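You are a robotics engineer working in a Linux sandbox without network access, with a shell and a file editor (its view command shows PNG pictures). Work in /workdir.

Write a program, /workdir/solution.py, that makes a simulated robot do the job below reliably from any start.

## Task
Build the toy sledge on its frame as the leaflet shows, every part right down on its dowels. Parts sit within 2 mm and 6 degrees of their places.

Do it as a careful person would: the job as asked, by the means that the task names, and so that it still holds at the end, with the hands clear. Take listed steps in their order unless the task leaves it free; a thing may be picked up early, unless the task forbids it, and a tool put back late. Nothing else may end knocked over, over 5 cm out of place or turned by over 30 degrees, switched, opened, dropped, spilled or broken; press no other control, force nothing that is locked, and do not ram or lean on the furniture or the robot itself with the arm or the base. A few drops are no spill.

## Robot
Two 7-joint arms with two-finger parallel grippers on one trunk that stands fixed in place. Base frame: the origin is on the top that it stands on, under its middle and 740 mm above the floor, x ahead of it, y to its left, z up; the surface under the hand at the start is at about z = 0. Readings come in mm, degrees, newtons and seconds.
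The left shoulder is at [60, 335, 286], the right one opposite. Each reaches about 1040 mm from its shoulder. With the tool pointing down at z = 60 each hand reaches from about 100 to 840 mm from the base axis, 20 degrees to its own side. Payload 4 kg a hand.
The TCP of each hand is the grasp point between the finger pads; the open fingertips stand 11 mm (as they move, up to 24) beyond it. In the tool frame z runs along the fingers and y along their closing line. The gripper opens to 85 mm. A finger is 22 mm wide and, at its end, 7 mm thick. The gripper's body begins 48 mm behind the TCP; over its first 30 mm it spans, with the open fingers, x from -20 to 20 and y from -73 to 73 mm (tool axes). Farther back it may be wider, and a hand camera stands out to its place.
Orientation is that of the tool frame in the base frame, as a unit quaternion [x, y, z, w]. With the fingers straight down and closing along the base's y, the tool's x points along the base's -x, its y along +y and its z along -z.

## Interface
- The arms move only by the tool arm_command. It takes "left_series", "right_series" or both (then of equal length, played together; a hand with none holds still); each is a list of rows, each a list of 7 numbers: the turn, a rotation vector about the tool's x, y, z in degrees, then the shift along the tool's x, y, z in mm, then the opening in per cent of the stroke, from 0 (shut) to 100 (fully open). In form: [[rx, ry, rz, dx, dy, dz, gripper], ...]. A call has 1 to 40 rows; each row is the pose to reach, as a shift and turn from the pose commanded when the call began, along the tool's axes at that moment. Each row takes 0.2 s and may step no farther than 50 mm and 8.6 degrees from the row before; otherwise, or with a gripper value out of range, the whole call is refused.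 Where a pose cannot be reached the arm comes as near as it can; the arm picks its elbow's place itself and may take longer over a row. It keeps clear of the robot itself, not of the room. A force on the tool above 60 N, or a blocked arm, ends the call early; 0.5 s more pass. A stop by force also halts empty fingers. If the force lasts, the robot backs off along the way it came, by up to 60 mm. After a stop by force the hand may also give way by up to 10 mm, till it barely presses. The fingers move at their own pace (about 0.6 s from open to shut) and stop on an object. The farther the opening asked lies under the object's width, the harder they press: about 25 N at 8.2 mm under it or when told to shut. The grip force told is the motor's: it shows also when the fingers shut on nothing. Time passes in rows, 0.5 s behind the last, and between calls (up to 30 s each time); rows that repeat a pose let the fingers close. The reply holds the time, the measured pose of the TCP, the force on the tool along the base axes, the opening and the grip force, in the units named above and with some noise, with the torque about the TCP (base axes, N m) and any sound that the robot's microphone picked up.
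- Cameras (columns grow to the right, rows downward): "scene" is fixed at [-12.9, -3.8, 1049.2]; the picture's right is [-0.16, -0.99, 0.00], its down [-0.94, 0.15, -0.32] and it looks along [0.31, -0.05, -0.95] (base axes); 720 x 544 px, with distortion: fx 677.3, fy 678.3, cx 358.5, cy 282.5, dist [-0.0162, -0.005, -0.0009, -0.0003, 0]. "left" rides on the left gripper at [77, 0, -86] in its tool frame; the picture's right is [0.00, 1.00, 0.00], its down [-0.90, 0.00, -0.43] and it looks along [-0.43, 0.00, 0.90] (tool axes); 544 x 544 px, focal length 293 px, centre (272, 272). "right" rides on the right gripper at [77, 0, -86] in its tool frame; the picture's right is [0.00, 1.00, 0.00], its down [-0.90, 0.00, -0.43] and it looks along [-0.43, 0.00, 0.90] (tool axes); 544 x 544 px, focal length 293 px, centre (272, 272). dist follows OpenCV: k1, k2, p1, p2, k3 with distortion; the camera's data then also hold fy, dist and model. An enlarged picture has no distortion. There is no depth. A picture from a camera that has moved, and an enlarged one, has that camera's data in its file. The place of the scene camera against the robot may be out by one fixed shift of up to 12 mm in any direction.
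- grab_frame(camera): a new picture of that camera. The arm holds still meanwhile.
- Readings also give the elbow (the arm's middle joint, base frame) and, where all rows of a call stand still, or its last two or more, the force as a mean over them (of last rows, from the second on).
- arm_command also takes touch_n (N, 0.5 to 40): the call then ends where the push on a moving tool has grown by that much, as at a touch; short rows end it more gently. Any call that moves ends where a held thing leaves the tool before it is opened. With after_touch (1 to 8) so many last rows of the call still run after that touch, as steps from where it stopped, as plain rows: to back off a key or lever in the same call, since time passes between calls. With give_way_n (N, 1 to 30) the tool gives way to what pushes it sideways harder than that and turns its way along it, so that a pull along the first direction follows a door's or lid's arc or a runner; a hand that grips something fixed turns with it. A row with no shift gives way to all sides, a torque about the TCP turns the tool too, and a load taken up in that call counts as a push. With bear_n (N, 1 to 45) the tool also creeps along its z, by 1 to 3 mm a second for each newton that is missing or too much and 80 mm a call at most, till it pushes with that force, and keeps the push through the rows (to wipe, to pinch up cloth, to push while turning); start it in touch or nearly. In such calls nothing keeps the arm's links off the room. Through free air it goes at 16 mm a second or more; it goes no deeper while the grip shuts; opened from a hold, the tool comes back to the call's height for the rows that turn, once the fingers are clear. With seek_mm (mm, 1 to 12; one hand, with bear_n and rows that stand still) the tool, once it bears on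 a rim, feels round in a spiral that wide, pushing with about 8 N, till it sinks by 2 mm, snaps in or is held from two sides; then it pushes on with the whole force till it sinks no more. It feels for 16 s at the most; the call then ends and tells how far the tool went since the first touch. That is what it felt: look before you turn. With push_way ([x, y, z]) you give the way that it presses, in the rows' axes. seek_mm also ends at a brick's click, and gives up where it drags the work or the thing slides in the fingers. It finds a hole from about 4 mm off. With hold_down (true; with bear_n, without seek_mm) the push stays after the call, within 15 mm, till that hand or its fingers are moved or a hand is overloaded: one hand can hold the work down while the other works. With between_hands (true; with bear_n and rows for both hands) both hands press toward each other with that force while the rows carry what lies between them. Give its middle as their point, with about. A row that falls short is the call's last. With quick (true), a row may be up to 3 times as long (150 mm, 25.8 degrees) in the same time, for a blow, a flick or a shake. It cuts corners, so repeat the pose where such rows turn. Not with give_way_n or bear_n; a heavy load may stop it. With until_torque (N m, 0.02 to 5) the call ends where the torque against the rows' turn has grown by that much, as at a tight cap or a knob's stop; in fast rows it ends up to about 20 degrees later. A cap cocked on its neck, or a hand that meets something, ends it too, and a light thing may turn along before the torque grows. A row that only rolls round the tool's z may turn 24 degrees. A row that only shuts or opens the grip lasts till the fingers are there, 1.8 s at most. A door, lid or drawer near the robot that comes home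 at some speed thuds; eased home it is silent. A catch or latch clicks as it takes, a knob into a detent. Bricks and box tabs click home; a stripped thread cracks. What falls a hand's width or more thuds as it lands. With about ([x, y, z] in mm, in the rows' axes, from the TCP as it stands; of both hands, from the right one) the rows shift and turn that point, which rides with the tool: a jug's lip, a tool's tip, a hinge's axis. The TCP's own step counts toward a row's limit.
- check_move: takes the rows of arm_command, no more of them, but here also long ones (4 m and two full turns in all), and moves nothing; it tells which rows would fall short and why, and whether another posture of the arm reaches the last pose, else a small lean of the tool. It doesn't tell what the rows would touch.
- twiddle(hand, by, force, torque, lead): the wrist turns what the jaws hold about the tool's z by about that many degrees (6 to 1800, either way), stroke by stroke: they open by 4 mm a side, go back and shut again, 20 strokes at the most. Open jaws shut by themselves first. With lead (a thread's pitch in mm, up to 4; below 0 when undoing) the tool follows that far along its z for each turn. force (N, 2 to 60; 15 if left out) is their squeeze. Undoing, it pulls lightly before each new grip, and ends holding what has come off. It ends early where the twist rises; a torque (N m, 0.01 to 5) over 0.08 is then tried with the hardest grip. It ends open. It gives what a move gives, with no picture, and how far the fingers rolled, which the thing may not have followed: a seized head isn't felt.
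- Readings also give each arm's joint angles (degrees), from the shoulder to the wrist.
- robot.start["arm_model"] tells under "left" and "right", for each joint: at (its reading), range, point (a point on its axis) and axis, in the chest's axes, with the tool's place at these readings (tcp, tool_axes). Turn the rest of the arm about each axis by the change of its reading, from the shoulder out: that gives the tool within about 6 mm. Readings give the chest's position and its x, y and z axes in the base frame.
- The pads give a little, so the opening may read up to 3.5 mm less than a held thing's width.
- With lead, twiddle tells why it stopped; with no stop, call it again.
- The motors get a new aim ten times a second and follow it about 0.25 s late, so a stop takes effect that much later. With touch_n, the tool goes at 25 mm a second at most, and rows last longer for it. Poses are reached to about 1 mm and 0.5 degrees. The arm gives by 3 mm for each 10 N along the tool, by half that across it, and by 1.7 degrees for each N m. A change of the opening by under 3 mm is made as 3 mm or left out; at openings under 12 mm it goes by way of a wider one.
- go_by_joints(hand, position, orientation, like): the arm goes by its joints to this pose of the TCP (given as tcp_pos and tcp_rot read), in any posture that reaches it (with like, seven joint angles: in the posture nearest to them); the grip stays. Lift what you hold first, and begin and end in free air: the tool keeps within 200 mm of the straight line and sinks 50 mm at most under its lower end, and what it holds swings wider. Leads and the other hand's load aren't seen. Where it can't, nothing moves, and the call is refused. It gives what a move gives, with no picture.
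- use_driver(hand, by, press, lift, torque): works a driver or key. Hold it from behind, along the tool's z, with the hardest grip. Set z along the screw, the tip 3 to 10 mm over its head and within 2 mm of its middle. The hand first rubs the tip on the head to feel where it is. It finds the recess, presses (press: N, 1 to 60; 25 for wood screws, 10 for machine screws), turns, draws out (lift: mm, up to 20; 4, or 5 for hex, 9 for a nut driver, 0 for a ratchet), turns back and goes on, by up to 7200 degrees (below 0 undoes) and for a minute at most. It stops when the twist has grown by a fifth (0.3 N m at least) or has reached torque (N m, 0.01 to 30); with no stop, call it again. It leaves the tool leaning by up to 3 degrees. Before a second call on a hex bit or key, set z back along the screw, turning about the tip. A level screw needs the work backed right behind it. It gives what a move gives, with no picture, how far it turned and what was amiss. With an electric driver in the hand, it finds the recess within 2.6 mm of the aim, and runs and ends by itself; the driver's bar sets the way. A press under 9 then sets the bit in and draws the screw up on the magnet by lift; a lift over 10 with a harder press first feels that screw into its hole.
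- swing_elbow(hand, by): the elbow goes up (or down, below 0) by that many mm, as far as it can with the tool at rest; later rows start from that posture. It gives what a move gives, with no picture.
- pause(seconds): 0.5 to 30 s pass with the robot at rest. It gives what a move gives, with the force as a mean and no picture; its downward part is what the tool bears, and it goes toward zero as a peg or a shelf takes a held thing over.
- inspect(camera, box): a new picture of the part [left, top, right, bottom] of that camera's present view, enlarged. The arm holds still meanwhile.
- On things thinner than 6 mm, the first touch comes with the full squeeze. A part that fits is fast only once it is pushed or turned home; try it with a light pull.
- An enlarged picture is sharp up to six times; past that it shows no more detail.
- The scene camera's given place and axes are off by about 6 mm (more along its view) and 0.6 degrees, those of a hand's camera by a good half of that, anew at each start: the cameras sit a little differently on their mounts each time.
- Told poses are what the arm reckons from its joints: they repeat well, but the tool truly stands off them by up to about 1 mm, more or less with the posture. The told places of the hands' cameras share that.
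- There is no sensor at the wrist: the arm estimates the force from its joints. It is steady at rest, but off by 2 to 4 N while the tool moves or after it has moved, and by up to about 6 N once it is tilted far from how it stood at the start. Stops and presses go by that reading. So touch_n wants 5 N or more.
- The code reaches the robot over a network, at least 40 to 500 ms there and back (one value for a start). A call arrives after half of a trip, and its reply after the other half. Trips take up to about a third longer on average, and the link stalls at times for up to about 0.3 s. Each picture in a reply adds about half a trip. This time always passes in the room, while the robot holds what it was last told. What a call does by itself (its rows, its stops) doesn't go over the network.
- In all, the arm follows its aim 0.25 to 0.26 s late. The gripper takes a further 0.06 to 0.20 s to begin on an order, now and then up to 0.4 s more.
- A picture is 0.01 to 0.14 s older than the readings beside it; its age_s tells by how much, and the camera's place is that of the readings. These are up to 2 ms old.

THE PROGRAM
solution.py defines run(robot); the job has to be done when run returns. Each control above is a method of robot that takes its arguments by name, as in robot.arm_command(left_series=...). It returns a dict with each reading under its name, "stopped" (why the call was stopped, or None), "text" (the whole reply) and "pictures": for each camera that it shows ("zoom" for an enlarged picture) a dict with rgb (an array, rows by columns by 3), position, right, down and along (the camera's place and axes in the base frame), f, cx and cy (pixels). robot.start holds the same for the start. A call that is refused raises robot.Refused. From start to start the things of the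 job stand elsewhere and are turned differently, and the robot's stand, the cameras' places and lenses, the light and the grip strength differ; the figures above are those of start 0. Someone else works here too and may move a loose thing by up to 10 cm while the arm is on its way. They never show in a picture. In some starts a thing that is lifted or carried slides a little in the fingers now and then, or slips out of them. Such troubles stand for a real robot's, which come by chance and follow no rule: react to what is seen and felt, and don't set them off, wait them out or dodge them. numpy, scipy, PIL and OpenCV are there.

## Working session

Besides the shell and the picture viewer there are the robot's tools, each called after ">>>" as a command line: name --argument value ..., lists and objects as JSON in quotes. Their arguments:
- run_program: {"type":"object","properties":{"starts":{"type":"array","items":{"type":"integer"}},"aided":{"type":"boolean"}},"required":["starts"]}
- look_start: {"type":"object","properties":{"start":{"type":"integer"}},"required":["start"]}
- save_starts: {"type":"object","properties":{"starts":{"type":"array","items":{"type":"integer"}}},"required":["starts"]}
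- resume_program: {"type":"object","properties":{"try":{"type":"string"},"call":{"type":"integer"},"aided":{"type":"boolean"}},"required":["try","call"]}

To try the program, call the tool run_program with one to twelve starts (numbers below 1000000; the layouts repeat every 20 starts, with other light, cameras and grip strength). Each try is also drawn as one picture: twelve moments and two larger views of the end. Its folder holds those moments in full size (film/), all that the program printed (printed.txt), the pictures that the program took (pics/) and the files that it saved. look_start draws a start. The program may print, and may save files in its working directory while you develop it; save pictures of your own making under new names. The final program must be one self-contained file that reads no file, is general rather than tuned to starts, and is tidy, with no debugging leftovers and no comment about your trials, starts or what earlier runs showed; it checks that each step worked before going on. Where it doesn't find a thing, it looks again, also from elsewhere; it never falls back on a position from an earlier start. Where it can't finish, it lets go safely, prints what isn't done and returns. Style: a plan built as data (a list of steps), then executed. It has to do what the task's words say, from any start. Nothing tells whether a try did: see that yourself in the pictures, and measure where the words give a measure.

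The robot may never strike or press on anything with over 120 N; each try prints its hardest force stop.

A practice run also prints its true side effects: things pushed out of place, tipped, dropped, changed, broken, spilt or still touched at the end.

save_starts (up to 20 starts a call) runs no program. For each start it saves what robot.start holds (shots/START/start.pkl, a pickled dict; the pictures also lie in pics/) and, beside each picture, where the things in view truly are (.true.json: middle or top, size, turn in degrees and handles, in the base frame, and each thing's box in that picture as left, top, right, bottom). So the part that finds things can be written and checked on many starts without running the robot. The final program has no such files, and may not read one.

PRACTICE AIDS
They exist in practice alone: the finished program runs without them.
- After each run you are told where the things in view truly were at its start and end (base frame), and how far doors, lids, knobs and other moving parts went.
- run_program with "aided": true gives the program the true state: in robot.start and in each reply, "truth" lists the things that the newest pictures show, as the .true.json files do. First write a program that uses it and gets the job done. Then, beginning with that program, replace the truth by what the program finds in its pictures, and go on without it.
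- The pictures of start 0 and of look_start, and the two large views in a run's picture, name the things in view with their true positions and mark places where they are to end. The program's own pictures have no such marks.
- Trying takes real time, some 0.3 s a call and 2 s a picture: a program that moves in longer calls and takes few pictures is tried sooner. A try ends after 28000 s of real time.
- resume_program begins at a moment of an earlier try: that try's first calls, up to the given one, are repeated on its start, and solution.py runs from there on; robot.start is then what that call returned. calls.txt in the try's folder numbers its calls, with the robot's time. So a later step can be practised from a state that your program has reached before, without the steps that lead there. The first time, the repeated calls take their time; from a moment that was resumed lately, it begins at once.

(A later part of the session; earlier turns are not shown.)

```bash
cd /workdir; ls; wc -l src/*.py harness.py; cat build.sh
```

```text
build.sh
bundle.py
dev.py
exp.py
harness.py
lg.sh
pics
runs
shots
solution.py
src
start0
t1.py
t10.py
t11.py
t12.py
t13.py
t14.py
t15.py
t16.py
t2.py
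t3.py
t4.py
t5.py
t6.py
t7.py
t8.py
t9.py
tmp
truth.py
   94 src/a_base.py
  104 src/b_shapes.py
  122 src/c_kit.py
  261 src/d_fit.py
  147 src/e_find.py
   84 src/f_kin.py
  157 src/g_world.py
  317 src/h_arm.py
  176 src/i_grasp.py
  150 src/j_look.py
  256 src/k_job.py
   73 harness.py
 1941 total
#!/bin/sh
# ./build.sh [dev]
cd /workdir
if [ "$1" = dev ]; then cat src/*.py harness.py $2 > solution.py; else cat src/*.py > solution.py; fi
python3 -c "import ast;ast.parse(open('/workdir/solution.py').read())" && (python3 -m pyflakes solution.py 2>/dev/null; wc -l solution.py)
```

```bash
cd /workdir; cat src/a_base.py src/b_shapes.py src/c_kit.py
```

```text
"""Builds the toy sledge on its frame, part by part, in the order of the leaflet.

Every part is found in the hand cameras' pictures, measured by fitting its known shape to the
edges seen, taken, measured again in the fingers, set on its dowels, pressed home and checked.
Lengths are in mm and angles in degrees; a pose is a 4 x 4 matrix in the base frame.
"""
import contextlib
import functools
import itertools
from collections import Counter
from dataclasses import dataclass, field, replace

import cv2
import numpy as np
from scipy import ndimage
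from scipy.optimize import least_squares
from scipy.spatial import ConvexHull, cKDTree
from scipy.spatial.transform import Rotation

# ----------------------------------------------------------------------------------------------
# Poses
# ----------------------------------------------------------------------------------------------

X, Y, Z = np.eye(3)


def unit(v):
    v = np.asarray(v, float)
    return v / np.maximum(np.linalg.norm(v, axis=-1, keepdims=True), 1e-12)


def turn(axis, degrees):
    """The rotation matrix for so many degrees about an axis."""
    return Rotation.from_rotvec(unit(axis) * np.radians(degrees)).as_matrix()


def pose_of(position=(0, 0, 0), rotation=np.eye(3)):
    pose = np.eye(4)
    pose[:3, :3] = rotation
    pose[:3, 3] = position
    return pose


def inverse(pose):
    return pose_of(-pose[:3, :3].T @ pose[:3, 3], pose[:3, :3].T)


def carry(pose, points):
    """The points, given in a pose's own axes, in the axes that the pose is given in."""
    return np.asarray(points, float) @ pose[:3, :3].T + pose[:3, 3]


def shifted(pose, shift):
    return pose_of(pose[:3, 3] + shift, pose[:3, :3])


def nudged(pose, step):
    """The pose turned about its origin by step[:3] (radians) and shifted by step[3:]."""
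    return pose_of(pose[:3, 3] + step[3:], Rotation.from_rotvec(step[:3]).as_matrix() @ pose[:3, :3])


def step_between(start, end):
    """The step that nudges start to end."""
    spin = Rotation.from_matrix(end[:3, :3] @ start[:3, :3].T).as_rotvec()
    return np.r_[spin, end[:3, 3] - start[:3, 3]]


def gap_between(start, end):
    """How far two poses are apart: (mm, degrees)."""
    step = step_between(start, end)
    return np.linalg.norm(step[3:]), np.degrees(np.linalg.norm(step[:3]))


def angle_between(a, b):
    return np.degrees(np.arccos(np.clip(unit(a) @ unit(b), -1, 1)))


def swing(a, b):
    """The smallest rotation that takes direction a to direction b."""
    axis = np.cross(a, b)
    if np.linalg.norm(axis) < 1e-9:
        axis = np.cross(a, X if abs(unit(a)[0]) < 0.9 else Y)
    return turn(axis, angle_between(a, b))


def heading(direction):
    return np.degrees(np.arctan2(direction[1], direction[0]))


def pointing_down(yaw, pitch=0.0):
    """Tool axes with the fingers down. At yaw 0 the camera is on the robot's side; a positive
    pitch brings the camera on top, so that at 25 degrees it looks straight down."""
    return turn(Z, yaw) @ np.diag([-1.0, 1.0, -1.0]) @ turn(Y, pitch)


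# ----------------------------------------------------------------------------------------------
# Shapes: unions of convex solids, with the edges that a camera can see of them
# ----------------------------------------------------------------------------------------------

class Solid:
    """The convex hull of some points."""

    def __init__(self, points):
        self.points = np.asarray(points, float)
        self.hull = ConvexHull(self.points)
        self.planes = np.unique(np.round(self.hull.equations, 6), axis=0)
        self.centre = (self.points.min(0) + self.points.max(0)) / 2
        self.radius = np.linalg.norm(self.points - self.centre, axis=1).max()

    def distance(self, points):
        """A lower bound of the points' distances from the solid; below zero inside it."""
        return (points @ self.planes[:, :3].T + self.planes[:, 3]).max(axis=1)

    def hides(self, eye, points):
        """Which of the points the solid hides from the eye."""
        rays = points - eye
        lengths = np.linalg.norm(rays, axis=1)
        rays = rays / lengths[:, None]
        hidden = np.zeros(len(points), bool)
        near = np.linalg.norm(np.cross(rays, self.centre - eye), axis=1) < self.radius
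        if near.any():
            outside = self.planes[:, :3] @ eye + self.planes[:, 3] + 0.06
            rates = rays[near] @ self.planes[:, :3].T
            rates[np.abs(rates) < 1e-9] = 1e-9
            crossing = -outside / rates
            enters = np.where(rates < 0, crossing, 0).max(axis=1)
            leaves = np.where(rates > 0, crossing, np.inf).min(axis=1)
            hidden[near] = enters < np.minimum(leaves, lengths[near] - 0.2)
        return hidden

    def edges(self):
        """Every edge as (one end, other end, one face's normal, other face's normal)."""
        normals = self.hull.equations[:, :3]
        for i, (corners, neighbours) in enumerate(zip(self.hull.simplices, self.hull.neighbors)):
            for k, j in enumerate(neighbours):
                if j > i and normals[i] @ normals[j] < 0.99999:
                    yield (*self.points[np.delete(corners, k)], normals[i], normals[j])


def box(xs, ys, zs):
    return Solid(list(itertools.product(xs, ys, zs)))


def ring(radius, z, centre=(0, 0), sides=32):
    angles = np.arange(sides) * 2 * np.pi / sides
    return np.c_[centre[0] + radius * np.cos(angles), centre[1] + radius * np.sin(angles), np.full(sides, z)]


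def turned(profile, centre=(0, 0), sides=32):
    """A solid of revolution about z from its (radius, height) profile."""
    return Solid(np.vstack([ring(radius, z, centre, sides) for radius, z in profile]))


class Shape:
    """A rigid thing: its solids, and its holes as (centre, outward normal along z, radius)."""

    def __init__(self, solids, holes=(), spacing=2.0):
        self.solids = solids
        edges = [edge for solid in solids for edge in solid.edges()]
        hole_edges = []
        for centre, normal, radius in holes:
            rim = ring(radius, centre[2], centre, 24)
            hole_edges += [(a, b, normal, normal) for a, b in zip(rim, np.roll(rim, 1, axis=0))]
        rows = []
        for index, (a, b, one, other) in enumerate(edges + hole_edges):
            length = np.linalg.norm(b - a)
            count = int(np.ceil(length / spacing))
            for share in (np.arange(count) + 0.5) / count:
                rows.append(np.r_[a + share * (b - a), unit(b - a), one, other, length / count, index >= len(edges)])
        rows = np.array(rows)
        self.points, self.tangents, self.normals, self.other_normals = np.split(rows[:, :12], 4, axis=1)
        self.lengths, self.on_hole = rows[:, 12], rows[:, 13] > 0
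        self.sharp = (self.normals * self.other_normals).sum(axis=1) < 0.8
        self.corners = np.vstack([solid.points for solid in solids])
        self.centre = (self.corners.min(0) + self.corners.max(0)) / 2
        self.radius = np.linalg.norm(self.corners - self.centre, axis=1).max()
        self.cloud = self.points[np.unique(np.round(self.points / 4), axis=0, return_index=True)[1]]

    def at(self, pose):
        """The solids, as blockers of a view."""
        return [(solid, pose) for solid in self.solids]

    def seen_from(self, eye):
        """Indices of the edge points seen from the eye, and whether each is on an outline."""
        rays = eye - self.points
        front = (rays * self.normals).sum(axis=1) > 0
        other_front = (rays * self.other_normals).sum(axis=1) > 0
        outline = (front != other_front) | (self.on_hole & front)
        index = np.flatnonzero(outline | (self.sharp & front & other_front))
        for solid in self.solids:
            index = index[~solid.hides(eye, self.points[index])]
        return index, outline[index]



def joined(pairs):
    """One shape out of (shape, pose) pairs."""
    return Shape([Solid(carry(pose, solid.points)) for shape, pose in pairs for solid in shape.solids])

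# ----------------------------------------------------------------------------------------------
# The kit
# ----------------------------------------------------------------------------------------------
# The frame's origin lies midway between its dowels, level with the tops of its two beams, and
# its x points to the curled front.

DOWEL_X, DOWEL_Y = 56.0, 36.0
BAR = 9.0  # thickness of the slats, the rails and the back rest's foot
POST_BODY, POST_LENGTH = 42.0, 60.0
KNOB_RADIUS, KNOB_FLAT = 11.0, 8.5
HOLE_RADIUS = 3.25
BOARD_TOP, BEAM_TOP = 9.0, 57.0


def dowel(foot, top, centre=(0, 0)):
    return turned([(3, foot), (3, top - 1.8), (1.8, top)], centre, 24)


def bar(length, width, hole_x, extra=()):
    """A flat bar with cut corners and two holes, about its middle."""
    outline = [(length / 2, width / 2 - 3), (length / 2 - 3, width / 2)]
    signs = list(itertools.product((-1, 1), repeat=3))
    body = Solid([np.array([x, y, BAR / 2]) * sign for x, y in outline for sign in signs])
    holes = [((x, 0, side * BAR / 2), side * Z, HOLE_RADIUS) for x in (-hole_x, hole_x) for side in (-1, 1)]
    return Shape([body, *extra], holes)


def back_rest():
    arch = [(26 * np.cos(angle), 18.4 + 18 * np.sin(angle)) for angle in np.linspace(0, np.pi, 13)]
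    plate = Solid([(x, y, z) for x, z in arch + [(26, BAR / 2), (-26, BAR / 2)] for y in (-3, 3)])
    return bar(92, 15, DOWEL_Y, [plate])


def post():
    profile = [(7.5, 0), (7.5, 13), (5.1, 16), (7.2, 22), (7.2, 31), (5.2, 36), (7, 38), (7, POST_BODY)]
    solids = [turned(profile[0:3]), turned(profile[2:6]), turned(profile[5:]), dowel(POST_BODY, POST_LENGTH)]
    return Shape(solids, [((0, 0, 0), -Z, HOLE_RADIUS)])


def knob():
    latitudes = np.linspace(-np.arcsin(KNOB_FLAT / KNOB_RADIUS), 1.5, 13)
    profile = [(KNOB_RADIUS * np.cos(angle), KNOB_RADIUS * np.sin(angle)) for angle in latitudes]
    return Shape([turned(profile)], [((0, 0, -KNOB_FLAT), -Z, HOLE_RADIUS)])


def runners():
    """The two runners with their legs and curls, as flat pieces."""
    outer = [(80, -48), (102, -42), (120, -28), (129, -8), (126, 10), (114, 21), (95, 21)]
    inner = [(79, -39), (98, -34), (113, -22), (120, -7), (118, 6), (110, 12), (95, 12)]
    pieces = [outer[i:i + 2] + inner[i:i + 2] for i in range(len(outer) - 1)]
    pieces += [[(-104, -48), (80, -48), (79, -39), (-104, -39)],
               [(-72, -39), (-42, -39), (-48, -12), (-66, -12)], [(41, -39), (70, -39), (66, -12), (46, -12)]]
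    return Shape([Solid([(x, side * y, z) for x, z in piece for y in (33, 39)]) for piece in pieces for side in (-1, 1)])


FRAME = Shape([box((x - 9.9, x + 9.9), (-47.9, 47.9), (-11.6, 0)) for x in (-DOWEL_X, DOWEL_X)]
              + [dowel(0, top, (x, y)) for x in (-DOWEL_X, DOWEL_X) for y, top in ((-DOWEL_Y, 20), (0, 9), (DOWEL_Y, 20))])
RUNNERS = runners()
BEAM = Shape([box((-9.9, 9.9), (-47.9, 47.9), (-11.6, 0))])

# The board's origin is the middle of its top, and its axes are those of the frame in its jig.
FRAME_ON_BOARD = pose_of((-11, 50, BEAM_TOP - BOARD_TOP))
BOARD = Shape([box((-400, 400), (-165, 165), (-BOARD_TOP, 0))], spacing=6)
JIG = Shape([box(xs, (50 - y, 50 + y), (0, 13)) for xs, y in (((-126, -116), 46), ((-82, -52), 33), ((20, 50), 33), ((92, 106), 46))]
            + [dowel(0, 8, (x, -90)) for x in (190, 240, 290, 340)])

# The leaflet's origin is the middle of its lower edge, and it leans back along its x.
LEAFLET = Shape([Solid([(x, y, z) for x, z in ((0, 0), (140, 265), (193, 0)) for y in (-210, 210)])], spacing=6)


@dataclass(eq=False)
class Hold:
    """A way for the fingers to hold a part, in the part's axes."""
    width: float
    depths: tuple  # how far the fingertips may reach past the point held, the best first
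    axis: np.ndarray = None  # the closing line; if None, any line square to the part's z
    points: tuple = ((0, 0, 0),)
    pitch: float = 0.0  # of the hand, at best
    rolls: bool = False  # whether the part readily turns into line with the pads when it lies


@dataclass(eq=False)
class Kind:
    """A kind of part. As built, its z points up and its holes open downward."""
    name: str
    shape: Shape
    colour: str
    holds: list  # it is built in by the first; by the others it can only be turned and set down
    likenesses: list  # the turns that leave it the same; none for a round part
    other_lies: list = field(default_factory=list)  # the turns from upright in which it can also lie
    rightings: tuple = (1, 0.45)  # the shares of the way to upright at which it may be set down
    least: float = 0.22  # the score from which a find is worth a closer look
    sure: float = 0.38  # the score from which it needs none
    leans: tuple = (9, 4, 2.5)  # by how much it may be turned about its own axes from the lie found

    @property
    def round(self):
        return not self.likenesses

    def nearest_likeness(self, pose, other):
        """The pose that leaves the part looking the same and is turned most like the other."""
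        if self.round:
            return pose_of(pose[:3, 3], swing(other[:3, 2], pose[:3, 2]) @ other[:3, :3])
        return min((pose @ pose_of(rotation=likeness) for likeness in self.likenesses), key=lambda same: gap_between(same, other)[1])


def bar_holds(width):
    along = [(x, 0, 0) for x in (0, 14, -14, 28, -28)]
    return [Hold(width, (2.5, 0, -1.2), Y, along), Hold(BAR, (-3,), Z, along)]


HALF_TURNS = [np.eye(3), turn(Z, 180), turn(X, 180), turn(Y, 180)]
SLAT_SHAPE = bar(170, 20, DOWEL_X)
WHITE_SLAT = Kind("white slat", SLAT_SHAPE, "white", bar_holds(20), HALF_TURNS, [turn(X, 90)])
RED_SLAT = Kind("red slat", SLAT_SHAPE, "red", bar_holds(20), HALF_TURNS, [turn(X, 90)])
RAIL = Kind("side rail", bar(140, 15, DOWEL_X), "green", bar_holds(15), HALF_TURNS, [turn(X, 90)], least=0.2, sure=0.35)
BACK_REST = Kind("back rest", back_rest(), "red", [Hold(15, (2.5, 0, -1.2), Y, ((0, 0, 0), (12, 0, 0), (-12, 0, 0))),
                                                   Hold(52, (5, 3.5), X, ((0, 0, 13),))], HALF_TURNS[:2], [turn(X, 98)], (1, 0))
POST = Kind("post", post(), "turned wood", [Hold(14.4, (9, 5.5, 3.5), None, ((0, 0, 27),), 15, True),
                                            Hold(POST_LENGTH, (5.5, 3.5), Z, ((0, 0, 30),))], [], [turn(Y, 90.7)], (1, 0), 0.1, 0.24, (4, 4, 0.1))
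KNOB = Kind("knob", knob(), "gold", [Hold(2 * KNOB_RADIUS, (5.5, 3.5), pitch=15)], [], [], (1, 0.85, 0.7, 0.55, 0.4), leans=(0.1, 0.1, 0.1))
```

```bash
cd /workdir; cat src/d_fit.py src/e_find.py
```

```text
# ----------------------------------------------------------------------------------------------
# Pictures, and fitting a shape to the edges in them
# ----------------------------------------------------------------------------------------------

class View:
    """A picture, its camera's pose, and the (solid, pose) pairs of the hand in front of it."""

    def __init__(self, picture, camera, hand=()):
        self.rgb = np.asarray(picture["rgb"])
        self.focal, self.middle = picture["f"], np.array([picture["cx"], picture["cy"]]) - 0.5
        self.camera, self.hand = camera, list(hand)
        self.size = np.array(self.rgb.shape[1::-1])
        self._gradients = {}

    @property
    def eye(self):
        return self.camera[:3, 3]

    def project(self, points):
        """Pixels and depths of the points."""
        local = (points - self.eye) @ self.camera[:3, :3]
        depth = np.maximum(local[..., 2], 1e-3)
        return local[..., :2] / depth[..., None] * self.focal + self.middle, depth

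    def inside(self, pixels, margin=3):
        return ((pixels >= margin) & (pixels <= self.size - 1 - margin)).all(axis=-1)

    def on_level(self, pixels, height):
        """Where the pixels' rays meet a level plane."""
        pixels = np.asarray(pixels, float)
        rays = np.concatenate([(pixels - self.middle) / self.focal, np.ones_like(pixels[..., :1])], axis=-1)
        rays = rays @ self.camera[:3, :3].T
        return self.eye + rays * (height - self.eye[2]) / np.minimum(rays[..., 2:], -1e-3)

    def shows(self, points, blockers=()):
        """Which points are in the picture and hidden by neither the hand nor the blockers."""
        seen = self.inside(self.project(points)[0])
        for solid, pose in self.hand + list(blockers):
            back = inverse(pose)
            seen[seen] = ~solid.hides(carry(back, self.eye), carry(back, points[seen]))
        return seen

    def free_of(self, blockers):
        """A mask of the pixels that show neither the hand nor the blockers."""
        mask = np.ones(self.rgb.shape[:2], np.float32)
        for solid, pose in self.hand + list(blockers):
            pixels, depth = self.project(carry(pose, solid.points))
            if depth.max() > 20:
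                cv2.fillConvexPoly(mask, cv2.convexHull(np.int32(pixels.clip(-2e4, 2e4).round())), 0)
        return cv2.erode(mask, np.ones((3, 3)))

    def values(self, image, points):
        """The image's values where it shows the points, and zero for those outside it."""
        pixels = self.project(points)[0]
        columns, rows = np.clip(pixels.round(), 0, self.size - 1).astype(int).T
        return image[rows, columns] * self.inside(pixels, 8)

    def gradients(self, blur):
        """Per colour, the brightness gradients along columns and rows, and their noise level."""
        if blur not in self._gradients:
            smooth = cv2.GaussianBlur(self.rgb.astype(np.float32), (0, 0), blur)
            pair = [cv2.Scharr(smooth, cv2.CV_32F, *order) / 32 for order in ((1, 0), (0, 1))]
            noise = np.percentile(np.linalg.norm(pair[0][::3, ::3], axis=2), 45)
            self._gradients[blur] = pair[0], pair[1], max(float(noise), 0.15)
        return self._gradients[blur]

    def blurred(self, image, mm):
        return cv2.GaussianBlur(image, (0, 0), max(0.7, mm * self.ground_scale))

    def ground_scale(self):
        """Pixels a mm on the table in the middle of the picture."""
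        return self.focal / np.clip(self.project(self.on_level(self.size / 2, 0))[1], 100, 600)

    def shades(self):
        return np.log(self.blurred(self.rgb.astype(np.float32), 0.7) + 6)

    def structure(self):
        """Each pixel's squared gradient, and that times the cosine and sine of twice its direction."""
        gx, gy = (cv2.Scharr(self.shades, cv2.CV_32F, *order, scale=self.ground_scale / 32) for order in ((1, 0), (0, 1)))
        return np.dstack([value.mean(axis=2) for value in (gx ** 2 + gy ** 2, gx ** 2 - gy ** 2, 2 * gx * gy)])

    def slants(self):
        """The directions of the edges, faded where these are faint."""
        return self.blurred(self.structure[..., 1:] / (self.structure[..., :1] + FAINT ** 2), SLANT_BLUR)

    def colours(self):
        """How surely each pixel has each of the kit's colours. Turned wood differs from the
        table's by edges that run more than one way."""
        red, green, blue = cv2.split(self.shades)
        warm, yellow = red - green, green - blue
        pooled = self.blurred(self.structure, 4.0)
        crossing = np.sqrt(np.abs(pooled[..., 0] - np.linalg.norm(pooled[..., 1:], axis=2)) / 2)
        wood = ramp(warm, 0.0, 0.09) * ramp(yellow, 0.12, 0.2) * ramp(yellow, 0.85, 0.72)
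        return {"red": ramp(warm - yellow, 0.15, 0.45), "green": ramp(np.minimum(yellow, 0.4) - 2 * warm, 0.35, 0.6),
                "white": ramp(blue - np.median(blue[:len(blue) // 2]), 0.2, 0.45), "gold": ramp(yellow, 0.55, 0.8),
                "pale wood": ramp(red - self.blurred(red, 20), 0.05, 0.2) * ramp(warm, -0.02, 0.03),
                "turned wood": wood * ramp(crossing, 0.011, 0.024)}


FAINT = 0.03
SLANT_BLUR = 1.0


def ramp(values, low, high):
    return np.clip((values - low) / (high - low), 0, 1).astype(np.float32)


def sample(image, pixels):
    """The image's values at a two-dimensional array of pixels."""
    return cv2.remap(image, pixels.astype(np.float32), None, cv2.INTER_LINEAR, borderMode=cv2.BORDER_CONSTANT)


class EdgeMatches:
    """A shape's visible edge points in one view, each with the picture's edges across it."""

    def __init__(self, shape, pose, view, blockers, reach):
        self.view = view
        index, outline = shape.seen_from(carry(inverse(pose), view.eye))
        seen = view.shows(carry(pose, shape.points[index]), blockers)
        index, self.outline = index[seen], outline[seen]
        self.local = shape.points[index]
        self.count = len(index)
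        if self.count == 0:
            return
        points = carry(pose, self.local)
        self.pixels, depth = view.project(points)
        self.scale = view.focal / np.median(depth)
        along = (view.project(points + 0.1 * shape.tangents[index] @ pose[:3, :3].T)[0] - self.pixels) / 0.1
        self.extent = np.linalg.norm(along, axis=1) / self.scale * shape.lengths[index]
        self.weights = self.extent * np.where(shape.on_hole[index], 2.0, 1.0)
        along = unit(along)
        self.across = np.c_[-along[:, 1], along[:, 0]]

        span = int(np.ceil(reach * self.scale)) + 2
        steps = np.arange(-span, span + 1.0)
        by_column, by_row, noise = view.gradients(1.5 if self.scale > 6 else 1.0)
        line = self.pixels[:, None] + steps[:, None] * self.across[:, None]
        sides = [line + side * max(1.0, 0.3 * self.scale) * along[:, None] for side in (-1, 0, 1)]
        gx, gy = (sum(sample(image, side) for side in sides) / 3 for image in (by_column, by_row))
        strength = np.linalg.norm(gx * self.across[:, :1, None] + gy * self.across[:, 1:, None], axis=2)
        skew = np.linalg.norm(gx * along[:, :1, None] + gy * along[:, 1:, None], axis=2)
        before, here, after = strength[:, :-2], strength[:, 1:-1], strength[:, 2:]
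        peak = (here >= before) & (here > after) & (here > 2.5 * noise) & (here > 1.4 * skew[:, 1:-1])
        self.offsets = steps[1:-1] + 0.5 * (before - after) / np.minimum(before - 2 * here + after, -1e-6) * peak
        self.merits = peak * here / (here + 10 * noise)

    def residuals(self, pose, spread):
        """For each point, the distance in mm to its likeliest edge, and a weight."""
        moved = ((self.view.project(carry(pose, self.local))[0] - self.pixels) * self.across).sum(axis=1)
        misses = (self.offsets - moved[:, None]) / self.scale
        spread = max(spread, 0.6 / self.scale)
        likely = self.merits * np.exp(-0.5 * (misses / spread) ** 2)
        best = np.arange(self.count), likely.argmax(axis=1)
        return misses[best], likely[best] * self.weights

    def jacobian(self, pose, pivot):
        """How the points move across their edges, in mm, as the shape is nudged about a pivot."""
        points = carry(pose, self.local)
        axes = self.view.camera[:3, :3]
        local = (points - self.view.eye) @ axes
        slope = (self.across * local[:, :2]).sum(axis=1) / local[:, 2]
        by_shift = np.c_[self.across, -slope] * (self.view.focal / self.scale / local[:, 2:]) @ axes.T
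        return np.c_[np.cross(points - pivot, by_shift), by_shift]

    def agreement(self, pose, steps, blur):
        """For each step that nudges the pose, how much of the edges would then lie on the picture's."""
        profile = ndimage.gaussian_filter1d(self.merits, max(0.7, blur * self.scale), axis=1, mode="constant")
        profile = np.minimum(1, profile * 2.5 * max(0.7, blur * self.scale))
        profile[:, [0, -1]] = 0
        moved = steps @ self.jacobian(pose, pose[:3, 3]).T * self.scale + profile.shape[1] // 2
        columns = np.clip(np.round(moved), 0, profile.shape[1] - 1).astype(int)
        return profile[np.arange(self.count), columns] @ self.weights

    def support(self, pose, tolerance):
        """The length of outline that an edge confirms, and the whole length in view."""
        misses, weights = self.residuals(pose, tolerance)
        good = (np.abs(misses) < max(tolerance, 1.0 / self.scale)) & (weights > 0)
        return self.extent[good & self.outline].sum(), self.extent[self.outline].sum()


@dataclass
class Fit:
    pose: np.ndarray
    quality: float = 0.0  # share of the visible outline that lies on edges
    seen: float = 0.0  # length of the visible outline
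    merit: float = 0.0  # the evidence for the pose, less the cost of its distance from the guess


EDGE_SCATTER = 0.35  # mm, of the edge found along one mm of outline
TRIAL_STEPS = np.random.default_rng(0).normal(size=(4000, 6)).clip(-2.5, 2.5)


def doubt(degrees, mm, axes=np.eye(3), pivot=(0, 0, 0)):
    """The covariance of a pose that may be off by so many degrees about the axes, turning about
    a pivot (given from the pose's origin), and by so many mm along them."""
    spread = np.zeros((6, 6))
    spread[:3, :3] = axes * np.radians(degrees)
    spread[3:, :3] = np.cross(pivot, spread[:3, :3].T).T
    spread[3:, 3:] = axes * mm
    return spread @ spread.T


def refine(shape, guess, views, trust, blockers, pose):
    """Draws the pose onto the nearest edges, as far as the trust in the guess lets it."""
    for spread in (1.0, 0.5, 0.25):
        matches = [EdgeMatches(shape, pose, view, blockers, 3 * spread) for view in views]
        matches = [match for match in matches if match.count]
        if not matches:
            return Fit(pose)
        for _ in range(5):
            normal, right = trust.copy(), trust @ step_between(pose, guess)
            for match in matches:
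                misses, weights = match.residuals(pose, spread)
                rows = match.jacobian(pose, pose[:3, 3])
                weighted = rows.T * weights / max(EDGE_SCATTER, spread) ** 2
                normal += weighted @ rows
                right += weighted @ misses
            pose = nudged(pose, np.linalg.solve(normal, right))
    good, seen = np.sum([match.support(pose, 0.35) for match in matches], axis=0)
    off = step_between(guess, pose)
    evidence = sum(match.residuals(pose, 0.35)[1].sum() for match in matches)
    return Fit(pose, good / max(seen, 1e-6), seen, evidence - 0.5 * off @ trust @ off)


def measure(shape, guess, views, covariance, blockers=()):
    """Fits the shape's pose to the views, starting from the best of many poses round the guess."""
    steps = TRIAL_STEPS @ np.linalg.cholesky(covariance).T
    motions = np.cross(steps[:, None, :3], carry(guess, shape.cloud[::5]) - guess[:3, 3]) + steps[:, None, 3:]
    reach = np.percentile(np.linalg.norm(motions, axis=2), 97)
    matches = [EdgeMatches(shape, guess, view, blockers, reach + 1) for view in views]
    scores = sum((match.agreement(guess, steps, 0.3 + reach / 25) for match in matches if match.count), np.zeros(len(steps)))
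    starts = [guess]
    for _ in range(4):
        best = scores.argmax()
        starts.append(nudged(guess, steps[best]))
        scores[np.linalg.norm(motions - motions[best], axis=2).mean(axis=1) < 0.8 + reach / 10] = -1
    trust = np.linalg.inv(covariance)
    return max((refine(shape, guess, views, trust, blockers, start) for start in starts), key=lambda fit: fit.merit)


def calibration(cameras, sightings):
    """From the told poses of a hand's camera and the frame's poses as seen with them, the true
    camera in the told one's axes, the frame's pose, and the worst disagreement in mm."""
    def misses(unknowns):
        correction, frame = nudged(np.eye(4), unknowns[:6]), nudged(sightings[0], unknowns[6:])
        return np.array([step_between(frame, camera @ correction @ inverse(camera) @ seen)
                         for camera, seen in zip(cameras, sightings)]), correction, frame

    def weighted(unknowns):
        steps, _, frame = misses(unknowns)
        return np.r_[(steps / np.repeat([0.003, 0.3], 3)).ravel(), unknowns[:6] / np.repeat([0.01, 4], 3),
                     frame[:2, 2] / 0.004, (frame[2, 3] - BEAM_TOP) / 0.8]

    steps, correction, frame = misses(least_squares(weighted, np.zeros(12), x_scale="jac", loss="soft_l1", f_scale=2).x)
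    return correction, frame, np.linalg.norm(steps[:, 3:], axis=1).max()


# ----------------------------------------------------------------------------------------------
# Finding a shape in a picture
# ----------------------------------------------------------------------------------------------

def grid(xs, ys, step, z=0.0):
    points = np.stack(np.meshgrid(np.arange(*xs, step), np.arange(*ys, step), [z]), axis=-1)
    return points.reshape(-1, 3).astype(float)


def read_at(view, image, spots, offsets):
    """The image's values at each spot (rows) shifted by each offset (columns)."""
    origins, offsets = (np.float32(points @ view.camera[:3, :3]) for points in (spots - view.eye, offsets))
    x, y, depth = (origins[:, k, None] + offsets[:, k] for k in range(3))
    scale = view.focal / np.maximum(depth, 1)
    return cv2.remap(image, x * scale + float(view.middle[0]), y * scale + float(view.middle[1]), cv2.INTER_LINEAR)


def outline_match(shape, rotation, spots, view):
    """Up to 1, how well the view's edges run along the shape's outline, on all its sides, if it is
    so turned and has its middle at each of the spots, which lie near each other."""
    middle = spots.mean(axis=0)
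    index, outline = shape.seen_from(shape.centre + (view.eye - middle) @ rotation)
    index = index[outline & ~shape.on_hole[index]]
    rim = (shape.points[index] - shape.centre) @ rotation.T
    pixels = view.project(middle + rim)[0]
    along = view.project(middle + rim + 0.1 * shape.tangents[index] @ rotation.T)[0] - pixels
    order = np.argsort(np.arctan2(*np.linalg.svd(pixels - pixels.mean(axis=0), full_matrices=False)[0].T[::-1]))
    lengths = np.cumsum((np.linalg.norm(along, axis=1) * shape.lengths[index])[order])
    chosen = order[np.searchsorted(lengths, (np.arange(48) + 0.5) / 48 * lengths[-1])]
    angles = 2 * np.arctan2(along[chosen, 1], along[chosen, 0])
    wanted = -np.c_[np.cos(angles), np.sin(angles)].reshape(4, 24) / 12
    quarters = np.einsum("nqk,qk->nq", read_at(view, view.slants, spots, rim[chosen]).reshape(-1, 4, 24), wanted)
    return 0.6 * quarters.mean(axis=1) + 0.4 * quarters.min(axis=1)


def search(shape, colour, rotations, spots, views, blockers=()):
    """The score and the pose of the likeliest place for the shape's middle among the spots.
    The colour picks out a few places, and the outline decides among them."""
    shown, promise, images = [], 0.0, []
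    for view in views:
        mask = view.free_of(blockers)
        images.append(view.colours[colour] * mask)
        shown.append(view.values(mask, spots) > 0)
        promise += view.values(view.blurred(images[-1], 2) - view.blurred(images[-1], 14), spots) * shown[-1]
    shown = np.array(shown)
    counts = shown.sum(axis=0) + 0.3
    keep = np.argsort(-promise / counts)[:min(12000, np.count_nonzero(promise / counts > 0.08))]
    spots, shown, counts = spots[keep], shown[:, keep], counts[keep]
    pairs = [(view, image, visible) for view, image, visible in zip(views, images, shown) if visible.any()]
    if not pairs:
        return 0.0, None

    rim = shape.cloud[np.linspace(0, len(shape.cloud) - 1, 14).astype(int)] - shape.centre
    inner = rim * (1 - np.minimum(0.5, 10 / np.ptp(shape.corners, axis=0)))
    filled = np.zeros((len(rotations), len(spots)))
    for (view, image, visible), (row, rotation) in itertools.product(pairs, zip(filled, rotations)):
        row[visible] += read_at(view, image, spots[visible], inner @ rotation.T).mean(axis=1)
    filled /= counts
    tiles = np.floor(spots[:, :2] / (40 if len(rotations) == 1 else 100)) @ (1, 1000)
    groups = [(row[tiles == tile].max(), k, tile) for tile in np.unique(tiles) for k, row in enumerate(filled)]

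    best = 0.0, None
    for most, k, tile in sorted(groups, reverse=True)[:120]:
        if most < 1.2 * best[0]:
            break
        within = np.flatnonzero((tiles == tile) & (filled[k] > 0.5 * most))
        scores = np.zeros(len(within))
        for view, _, visible in pairs:
            if visible[within].any():
                scores += outline_match(shape, rotations[k], spots[within], view) * visible[within]
        scores *= np.minimum(1, filled[k, within] / 0.65) / counts[within]
        if len(scores) and scores.max() > best[0]:
            best = scores.max(), pose_of(spots[within[scores.argmax()]] - rotations[k] @ shape.centre, rotations[k])
    return best


def yawed(rotation, start, stop, step):
    return [turn(Z, yaw) @ rotation for yaw in np.arange(start, stop, step)]


def find_frame(views):
    """The frame's pose, from one of its beams and the edges of the rest of it, or None."""
    spots = grid((100, 750), (-500, 500), 3.0, BEAM_TOP + BEAM.centre[2])
    tried = []
    for view in views + views:
        beam = search(BEAM, "pale wood", yawed(np.eye(3), 0, 180, 5), spots, [view], tried)[1]
        if beam is None:
            continue
        fits = [measure(FRAME, beam @ pose_of((side * DOWEL_X, 0, 0)), [view], doubt((1, 1, 2), 5)) for side in (-1, 1)]
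        best = max(fits, key=lambda fit: fit.merit)
        if best.quality > 0.7 and best.seen > 400:
            ways = [pose_of((*best.pose[:2, 3], BEAM_TOP), rotation)
                    for rotation in yawed(turn(Z, heading(best.pose[:3, 0])), 0, 360, 180)]
            return max(ways, key=lambda way: sum(measure(shape, pose, [other], doubt(0.7, 4), FRAME.at(way)).merit for other in views
                                                 for shape, pose in ((RUNNERS, way), (BOARD, way @ inverse(FRAME_ON_BOARD)))))
        tried += BEAM.at(beam)
    return None


def find_leaflet(views, board):
    """The leaflet's pose behind the board, from the white along the foot of its page, or None."""
    row = np.linspace(-206, 206, 30)
    page = [(0.53 * z, y, z) for y in row for z in (3, 14)] + [(0.53 * z, y, z) for y in (-206, 206) for z in range(20, 70, 10)]
    beside = [(x, y, 0) for y in row for x in (-3, -9)] + [(0.53 * z, y, z) for y in (-216, 216) for z in range(0, 70, 8)]
    points, signs = np.array(page + beside), np.repeat([1, -1], [len(page), len(beside)])
    spots = carry(board, grid((-300, 300), (165, 300), 3.0, -BOARD_TOP))
    rotations = yawed(board[:3, :3], 78, 103, 1.5)
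    scores = np.zeros((len(rotations), len(spots)))
    for view in views:
        evidence = (2 * view.colours["white"] - 1) * view.free_of([])
        for row, rotation in zip(scores, rotations):
            row += read_at(view, evidence, spots, points @ rotation.T) @ signs
    which, where = np.unravel_index(scores.argmax(), scores.shape)
    return pose_of(spots[where], rotations[which]) if scores.max() > 40 else None


def find_cloths(views, world):
    """Points on the broad red or green things beside the board."""
    spots = grid((-50, 750), (-800, 800), 10.0, 15.0)
    spots = spots[world.past_board(spots) > 5]
    covered = np.zeros(len(spots), bool)
    for view in views:
        coloured = np.maximum(view.colours["red"], view.colours["green"]) * view.free_of(world.blockers()) > 0.4
        size = int(32 * view.ground_scale)
        broad = cv2.morphologyEx(np.uint8(coloured), cv2.MORPH_OPEN, cv2.getStructuringElement(cv2.MORPH_ELLIPSE, (size, size)))
        covered |= view.values(broad, spots) > 0
    return np.vstack([spots[covered], spots[covered] + 25 * Z])


def resting_height(shape, rotation):
    """How high the shape's middle is over the ground that it rests on."""
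    return -((shape.corners - shape.centre) @ rotation[2]).min()


def likeliest(kind, spots, views, blockers):
    """The score and the pose of the likeliest part of a kind that rests on one of the spots."""
    best = 0.0, None
    for lie in [np.eye(3), *kind.other_lies]:
        upright = lie[2, 2] > 0.9
        rotations = [lie] if kind.round and upright else yawed(lie, 0, 180 if upright else 360, 280 / kind.shape.radius)
        found = search(kind.shape, kind.colour, rotations, spots + Z * resting_height(kind.shape, lie), views, blockers)
        best = max(best, found, key=lambda pair: pair[0])
        if best[0] > kind.sure:
            break
    return best
```

```bash
cd /workdir; cat src/f_kin.py src/g_world.py
```

```text
# ----------------------------------------------------------------------------------------------
# Arm kinematics, many poses at a time
# ----------------------------------------------------------------------------------------------

class Kinematics:
    """An arm's forward and inverse kinematics, for postures with the elbow up."""

    MARGINS = np.array([12, 12, 12, 4, 15, 8, 12])  # kept from the joints' ends

    def __init__(self, model, chest):
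        self.at = np.array(model["at"], float)
        self.low, self.high = np.array(model["range"], float).T
        self.axes = unit(model["axis"])
        self.points = np.array(model["point"]) + chest
        axes = Rotation.from_matrix(np.array(model["tool_axes"]).T).as_matrix()
        self.tool = pose_of(np.array(model["tcp"]) + chest, axes)
        self.base = self.points[0] * [1, 1, 0]
        self.crosses = np.array([np.cross(axis, -np.eye(3)) for axis in self.axes])

    def forward(self, joints):
        """For rows of joint angles: the tool's poses, and the joints' points and axes."""
        change = np.radians(np.atleast_2d(joints) - self.at)
        rotation = np.tile(np.eye(3), (len(change), 1, 1))
        shift = np.zeros((len(change), 3))
        points, axes = [], []
        for point, axis, cross, angle in zip(self.points, self.axes, self.crosses, change.T[..., None, None]):
            points.append(rotation @ point + shift)
            axes.append(rotation @ axis)
            rotation = rotation @ (np.eye(3) + np.sin(angle) * cross + (1 - np.cos(angle)) * cross @ cross)
            shift = points[-1] - rotation @ point
        poses = np.tile(np.eye(4), (len(change), 1, 1))
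        poses[:, :3, :3] = rotation @ self.tool[:3, :3]
        poses[:, :3, 3] = rotation @ self.tool[:3, 3] + shift
        return poses, np.stack(points, axis=1), np.stack(axes, axis=1)

    def follow(self, targets, joints, weights=np.ones(7), rounds=12):
        """The joint angles near the given ones that reach the targets, and which of them do."""
        joints = np.array(joints, float)
        for _ in range(rounds):
            poses, points, axes = self.forward(joints)
            spins = Rotation.from_matrix(targets[:, :3, :3] @ poses[:, :3, :3].transpose(0, 2, 1)).as_rotvec()
            errors = np.c_[spins * 200, targets[:, :3, 3] - poses[:, :3, 3]]
            if np.abs(errors).max() < 0.1:
                break
            columns = np.concatenate([axes * 200, np.cross(axes, poses[:, None, :3, 3] - points)], axis=2)
            weighted = columns * weights[:, None]
            normal = columns.transpose(0, 2, 1) @ weighted + 16 * np.eye(6)
            steps = np.degrees((weighted @ np.linalg.solve(normal, errors[..., None]))[..., 0])
            joints += steps / np.maximum(1, np.abs(steps).max(axis=1, keepdims=True) / 25)
        return joints, np.abs(errors).max(axis=1) < 1.0

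    def within_range(self, joints, share=1.0):
        margins = share * self.MARGINS
        return ((joints > self.low + margins) & (joints < self.high - margins)).all(axis=-1)

    def effort(self, start, ends):
        """The cost of going from one posture to each of some others, and of working in these."""
        spare = np.minimum(ends - self.low, self.high - ends) - self.MARGINS
        return np.abs(ends - start).max(axis=1) / 120 + 2 * np.clip(1 - spare / 20, 0, 1).sum(axis=1) + np.abs(ends[:, 2]) / 30

    def solve(self, targets, swivel=0.0):
        """Joint angles for the targets with the third joint at the swivel, and which are good."""
        targets = np.array(targets).reshape(-1, 4, 4)
        seeds = np.tile([0.0, 25.0, swivel, 100.0, 0.0, 55.0, 0.0], (len(targets), 1))
        wrist_length = np.linalg.norm(self.tool[:3, 3] - self.points[5])
        wrists = targets[:, :3, 3] - wrist_length * targets[:, :3, 2]
        for _ in range(10):
            _, points, axes = self.forward(seeds)
            errors = wrists - points[:, 5]
            columns = np.cross(axes, points[:, 5:6] - points)[:, [0, 1, 3]]
            normal = columns.transpose(0, 2, 1) @ columns + 400 * np.eye(3)
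            steps = np.degrees((columns @ np.linalg.solve(normal, errors[..., None]))[..., 0])
            seeds[:, [0, 1, 3]] += np.clip(steps, -30, 30)
        for joint, column in ((4, 2), (5, 2), (6, 0)):
            poses, _, axes = self.forward(seeds)
            axis, have, want = axes[:, joint], poses[:, :3, column], targets[:, :3, column]
            along = (axis * have).sum(axis=1) * (axis * want).sum(axis=1)
            sine = (axis * np.cross(have, want)).sum(axis=1)
            seeds[:, joint] += np.degrees(np.arctan2(sine, (have * want).sum(axis=1) - along))
        joints, reached = self.follow(targets, seeds, np.array([1, 1, 0, 1, 1, 1, 1.0]))
        joints = (joints + 180) % 360 - 180
        return joints, reached & self.within_range(joints)


# ----------------------------------------------------------------------------------------------
# The hand's own shape, and what is known of the room
# ----------------------------------------------------------------------------------------------

STROKE = 85.0
WRIST_RADIUS, LINK_RADIUS = 46.0, 55.0


def finger_reach(opening):
    """How far the fingertips stand beyond the TCP; the fingers swing on 57 mm links."""
    return np.sqrt(57.0 ** 2 - (opening / 2 - 5.3) ** 2) - 32.5


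@functools.lru_cache(maxsize=None)
def hand_shape(opening):
    """The gripper, its camera and the wrist, in the tool's axes, at a whole-mm opening."""
    half, tip, shut = opening / 2, finger_reach(opening), STROKE - opening
    knuckle = np.array([64 - 0.09 * shut, -87 + 0.28 * shut])
    link = [(half + 0.5, tip - 43), (half + 33.5, tip - 50), (7.5, -80), (35, -95), knuckle + (9, 4), knuckle + (6, -9)]
    finger = [Solid([(side * x, y, z) for side in (-1, 1) for y in (half, half + 7)
                     for x, z in ((11, tip - 38), (11, tip - 4.5), (9.7, tip - 1.3), (6.5, tip))]),
              box((-8, 8), (half + 7, half + 13.5), (tip - 42, tip - 6)),
              Solid([(x, *corner) for x in (-19.5, 19.5) for corner in link]
                    + [(x, y, z) for x in (-14, 14) for y, z in ((half + 1, tip - 36), (half + 13, tip - 34), (half + 33.5, tip - 41))])]
    body = [Solid([(x, side * y, z) for x in (-19, 19) for side in (-1, 1) for y, z in ((20, -48), (42, -80), (38, -100))]),
            turned([(39, -98), (39, -200), (WRIST_RADIUS, -260), (WRIST_RADIUS, -350)], sides=12),
            box((-57, -30), (-18, 18), (-122, -80)), box((35, 84), (-48, 48), (-165, -139))]
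    camera = Solid([(x, y, z) for y in (-17, 17) for x, z in ((91, -79), (104, -105), (74, -119), (38, -128), (60, -95))])
    return Shape(finger + [Solid(solid.points * (1, -1, 1)) for solid in finger] + body + [camera], spacing=8)


@dataclass(eq=False)
class Part:
    kind: Kind
    pose: np.ndarray
    place: np.ndarray = None  # in the frame's axes, once it is built in

    @property
    def middle(self):
        return carry(self.pose, self.kind.shape.centre)

    @property
    def corners(self):
        return carry(self.pose, self.kind.shape.corners)


def segment_distances(points, start, end):
    along = np.clip((points - start) @ (end - start) / max((end - start) @ (end - start), 1e-9), 0, 1)
    return np.linalg.norm(points - start - along[:, None] * (end - start), axis=1)


class World:
    """Where things are, and how much room a hand has among them."""

    WALLS = ((Y, 400.0), (X, 640.0))  # direction and distance from the board's middle, in its axes
    MAST = [((0, 0, 0), (0, 0, 70), 48), ((-100, 0, 95), (62, 0, 95), 36), ((0, 0, 100), (-190, 0, 900), 20)]
    COLUMNS = Shape([turned([(47, 0), (47, top)], (x, y), 12) for x, y, top in ((60, 330, 290), (60, -330, 290), (0, 0, 90))], spacing=50)

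    def __init__(self):
        self.frame = self.board = self.leaflet = None
        self.parts = []
        self.clutter = np.zeros((0, 3))  # points on things that are no part of the kit

    @property
    def built(self):
        return [part for part in self.parts if part.place is not None]

    @property
    def loose(self):
        return [part for part in self.parts if part.place is None]

    def sledge(self, without=()):
        """The frame with what is built on it, as one shape."""
        return joined([(FRAME, np.eye(4))] + [(part.kind.shape, part.place) for part in self.built if part not in without])

    def move_frame(self, pose):
        self.frame = pose
        for part in self.built:
            part.pose = pose @ part.place

    def things(self, without=()):
        """(shape, pose) of the frame, its jig and the parts."""
        things = [(part.kind.shape, part.pose) for part in self.parts if part not in without]
        if self.frame is not None:
            things += [(FRAME, self.frame), (RUNNERS, self.frame)]
        if self.board is not None:
            things.append((JIG, self.board))
        return things

    def blockers(self, without=()):
        """(solid, pose) of all that may hide a part from a camera."""
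        fixtures = [(self.COLUMNS, np.eye(4))] + [(LEAFLET, self.leaflet)] * (self.leaflet is not None)
        return [pair for shape, pose in self.things(without) + fixtures for pair in shape.at(pose)]

    def past_board(self, points):
        """How far outside the board's outline the points are; below zero over it."""
        return (np.abs(carry(inverse(self.board), points)[..., :2]) - (400, 165)).max(axis=-1)

    def ground(self, points):
        return np.where(self.past_board(points) < 0, BOARD_TOP, 0.0)

    def spots(self, centre, reach, step):
        """A grid on the table and the board round a point."""
        points = grid(*np.c_[centre[:2] - reach, centre[:2] + reach], step)
        return points + np.outer(self.ground(points), Z)

    def settled(self, kind, pose):
        """The nearest pose in which a part of the kind rests level on the ground."""
        ups = [pose[:3, :3] @ likeness @ lie[2] for lie in [np.eye(3), *kind.other_lies] for likeness in kind.likenesses or [np.eye(3)]]
        if kind.round and kind.other_lies:
            ups.append(unit(Z - pose[2, 2] * pose[:3, 2]) + kind.other_lies[0][2, 2] * pose[:3, 2])
        rotation = swing(max(ups, key=lambda up: up[2]), Z) @ pose[:3, :3]
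        middle = carry(pose, kind.shape.centre) * (1, 1, 0)
        middle[2] = self.ground(middle) + resting_height(kind.shape, rotation)
        return pose_of(middle - rotation @ kind.shape.centre, rotation)

    def above_ground(self, points):
        """How far the points are from the table and the board."""
        if self.board is None:
            return points[:, 2] - BOARD_TOP
        return np.minimum(points[:, 2], np.maximum(self.past_board(points), points[:, 2] - BOARD_TOP))

    def from_fixtures(self, points, capsules):
        """How far the points are from the walls, the leaflet, the mast and some capsules."""
        distances = [segment_distances(points, np.array(start, float), np.array(end, float)) - radius
                     for start, end, radius in self.MAST + capsules]
        if self.board is not None:
            local = carry(inverse(self.board), points)
            distances += [distance - local @ direction for direction, distance in self.WALLS]
        if self.leaflet is not None:
            distances.append(LEAFLET.solids[0].distance(carry(inverse(self.leaflet), points)))
        return np.min(distances, axis=0)


class Surroundings:
    """What one hand has to keep clear of at the moment."""

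    FIXTURE_MARGIN = 8.0

    def __init__(self, world, capsules, without=(), level=0.0):
        self.world, self.capsules, self.level = world, capsules, level
        self.cloud = np.vstack([world.clutter] + [carry(pose, shape.cloud) for shape, pose in world.things(without)])

    def room(self, pose, shapes):
        """The least distance of the shapes, given in the tool's axes, from (things, the ground)."""
        own = np.vstack([shape.cloud for shape in shapes])
        points = carry(pose, own)
        things = min(40.0, self.world.from_fixtures(points, self.capsules).min() - self.FIXTURE_MARGIN)
        local = carry(inverse(pose), self.cloud)
        local = local[((local > own.min(0) - 25) & (local < own.max(0) + 25)).all(axis=1)]
        for solid in (solid for shape in shapes for solid in shape.solids):
            near = local[np.linalg.norm(local - solid.centre, axis=1) < solid.radius + 25]
            if len(near):
                things = min(things, solid.distance(near).min())
        return things, self.world.above_ground(points).min() - self.level
```

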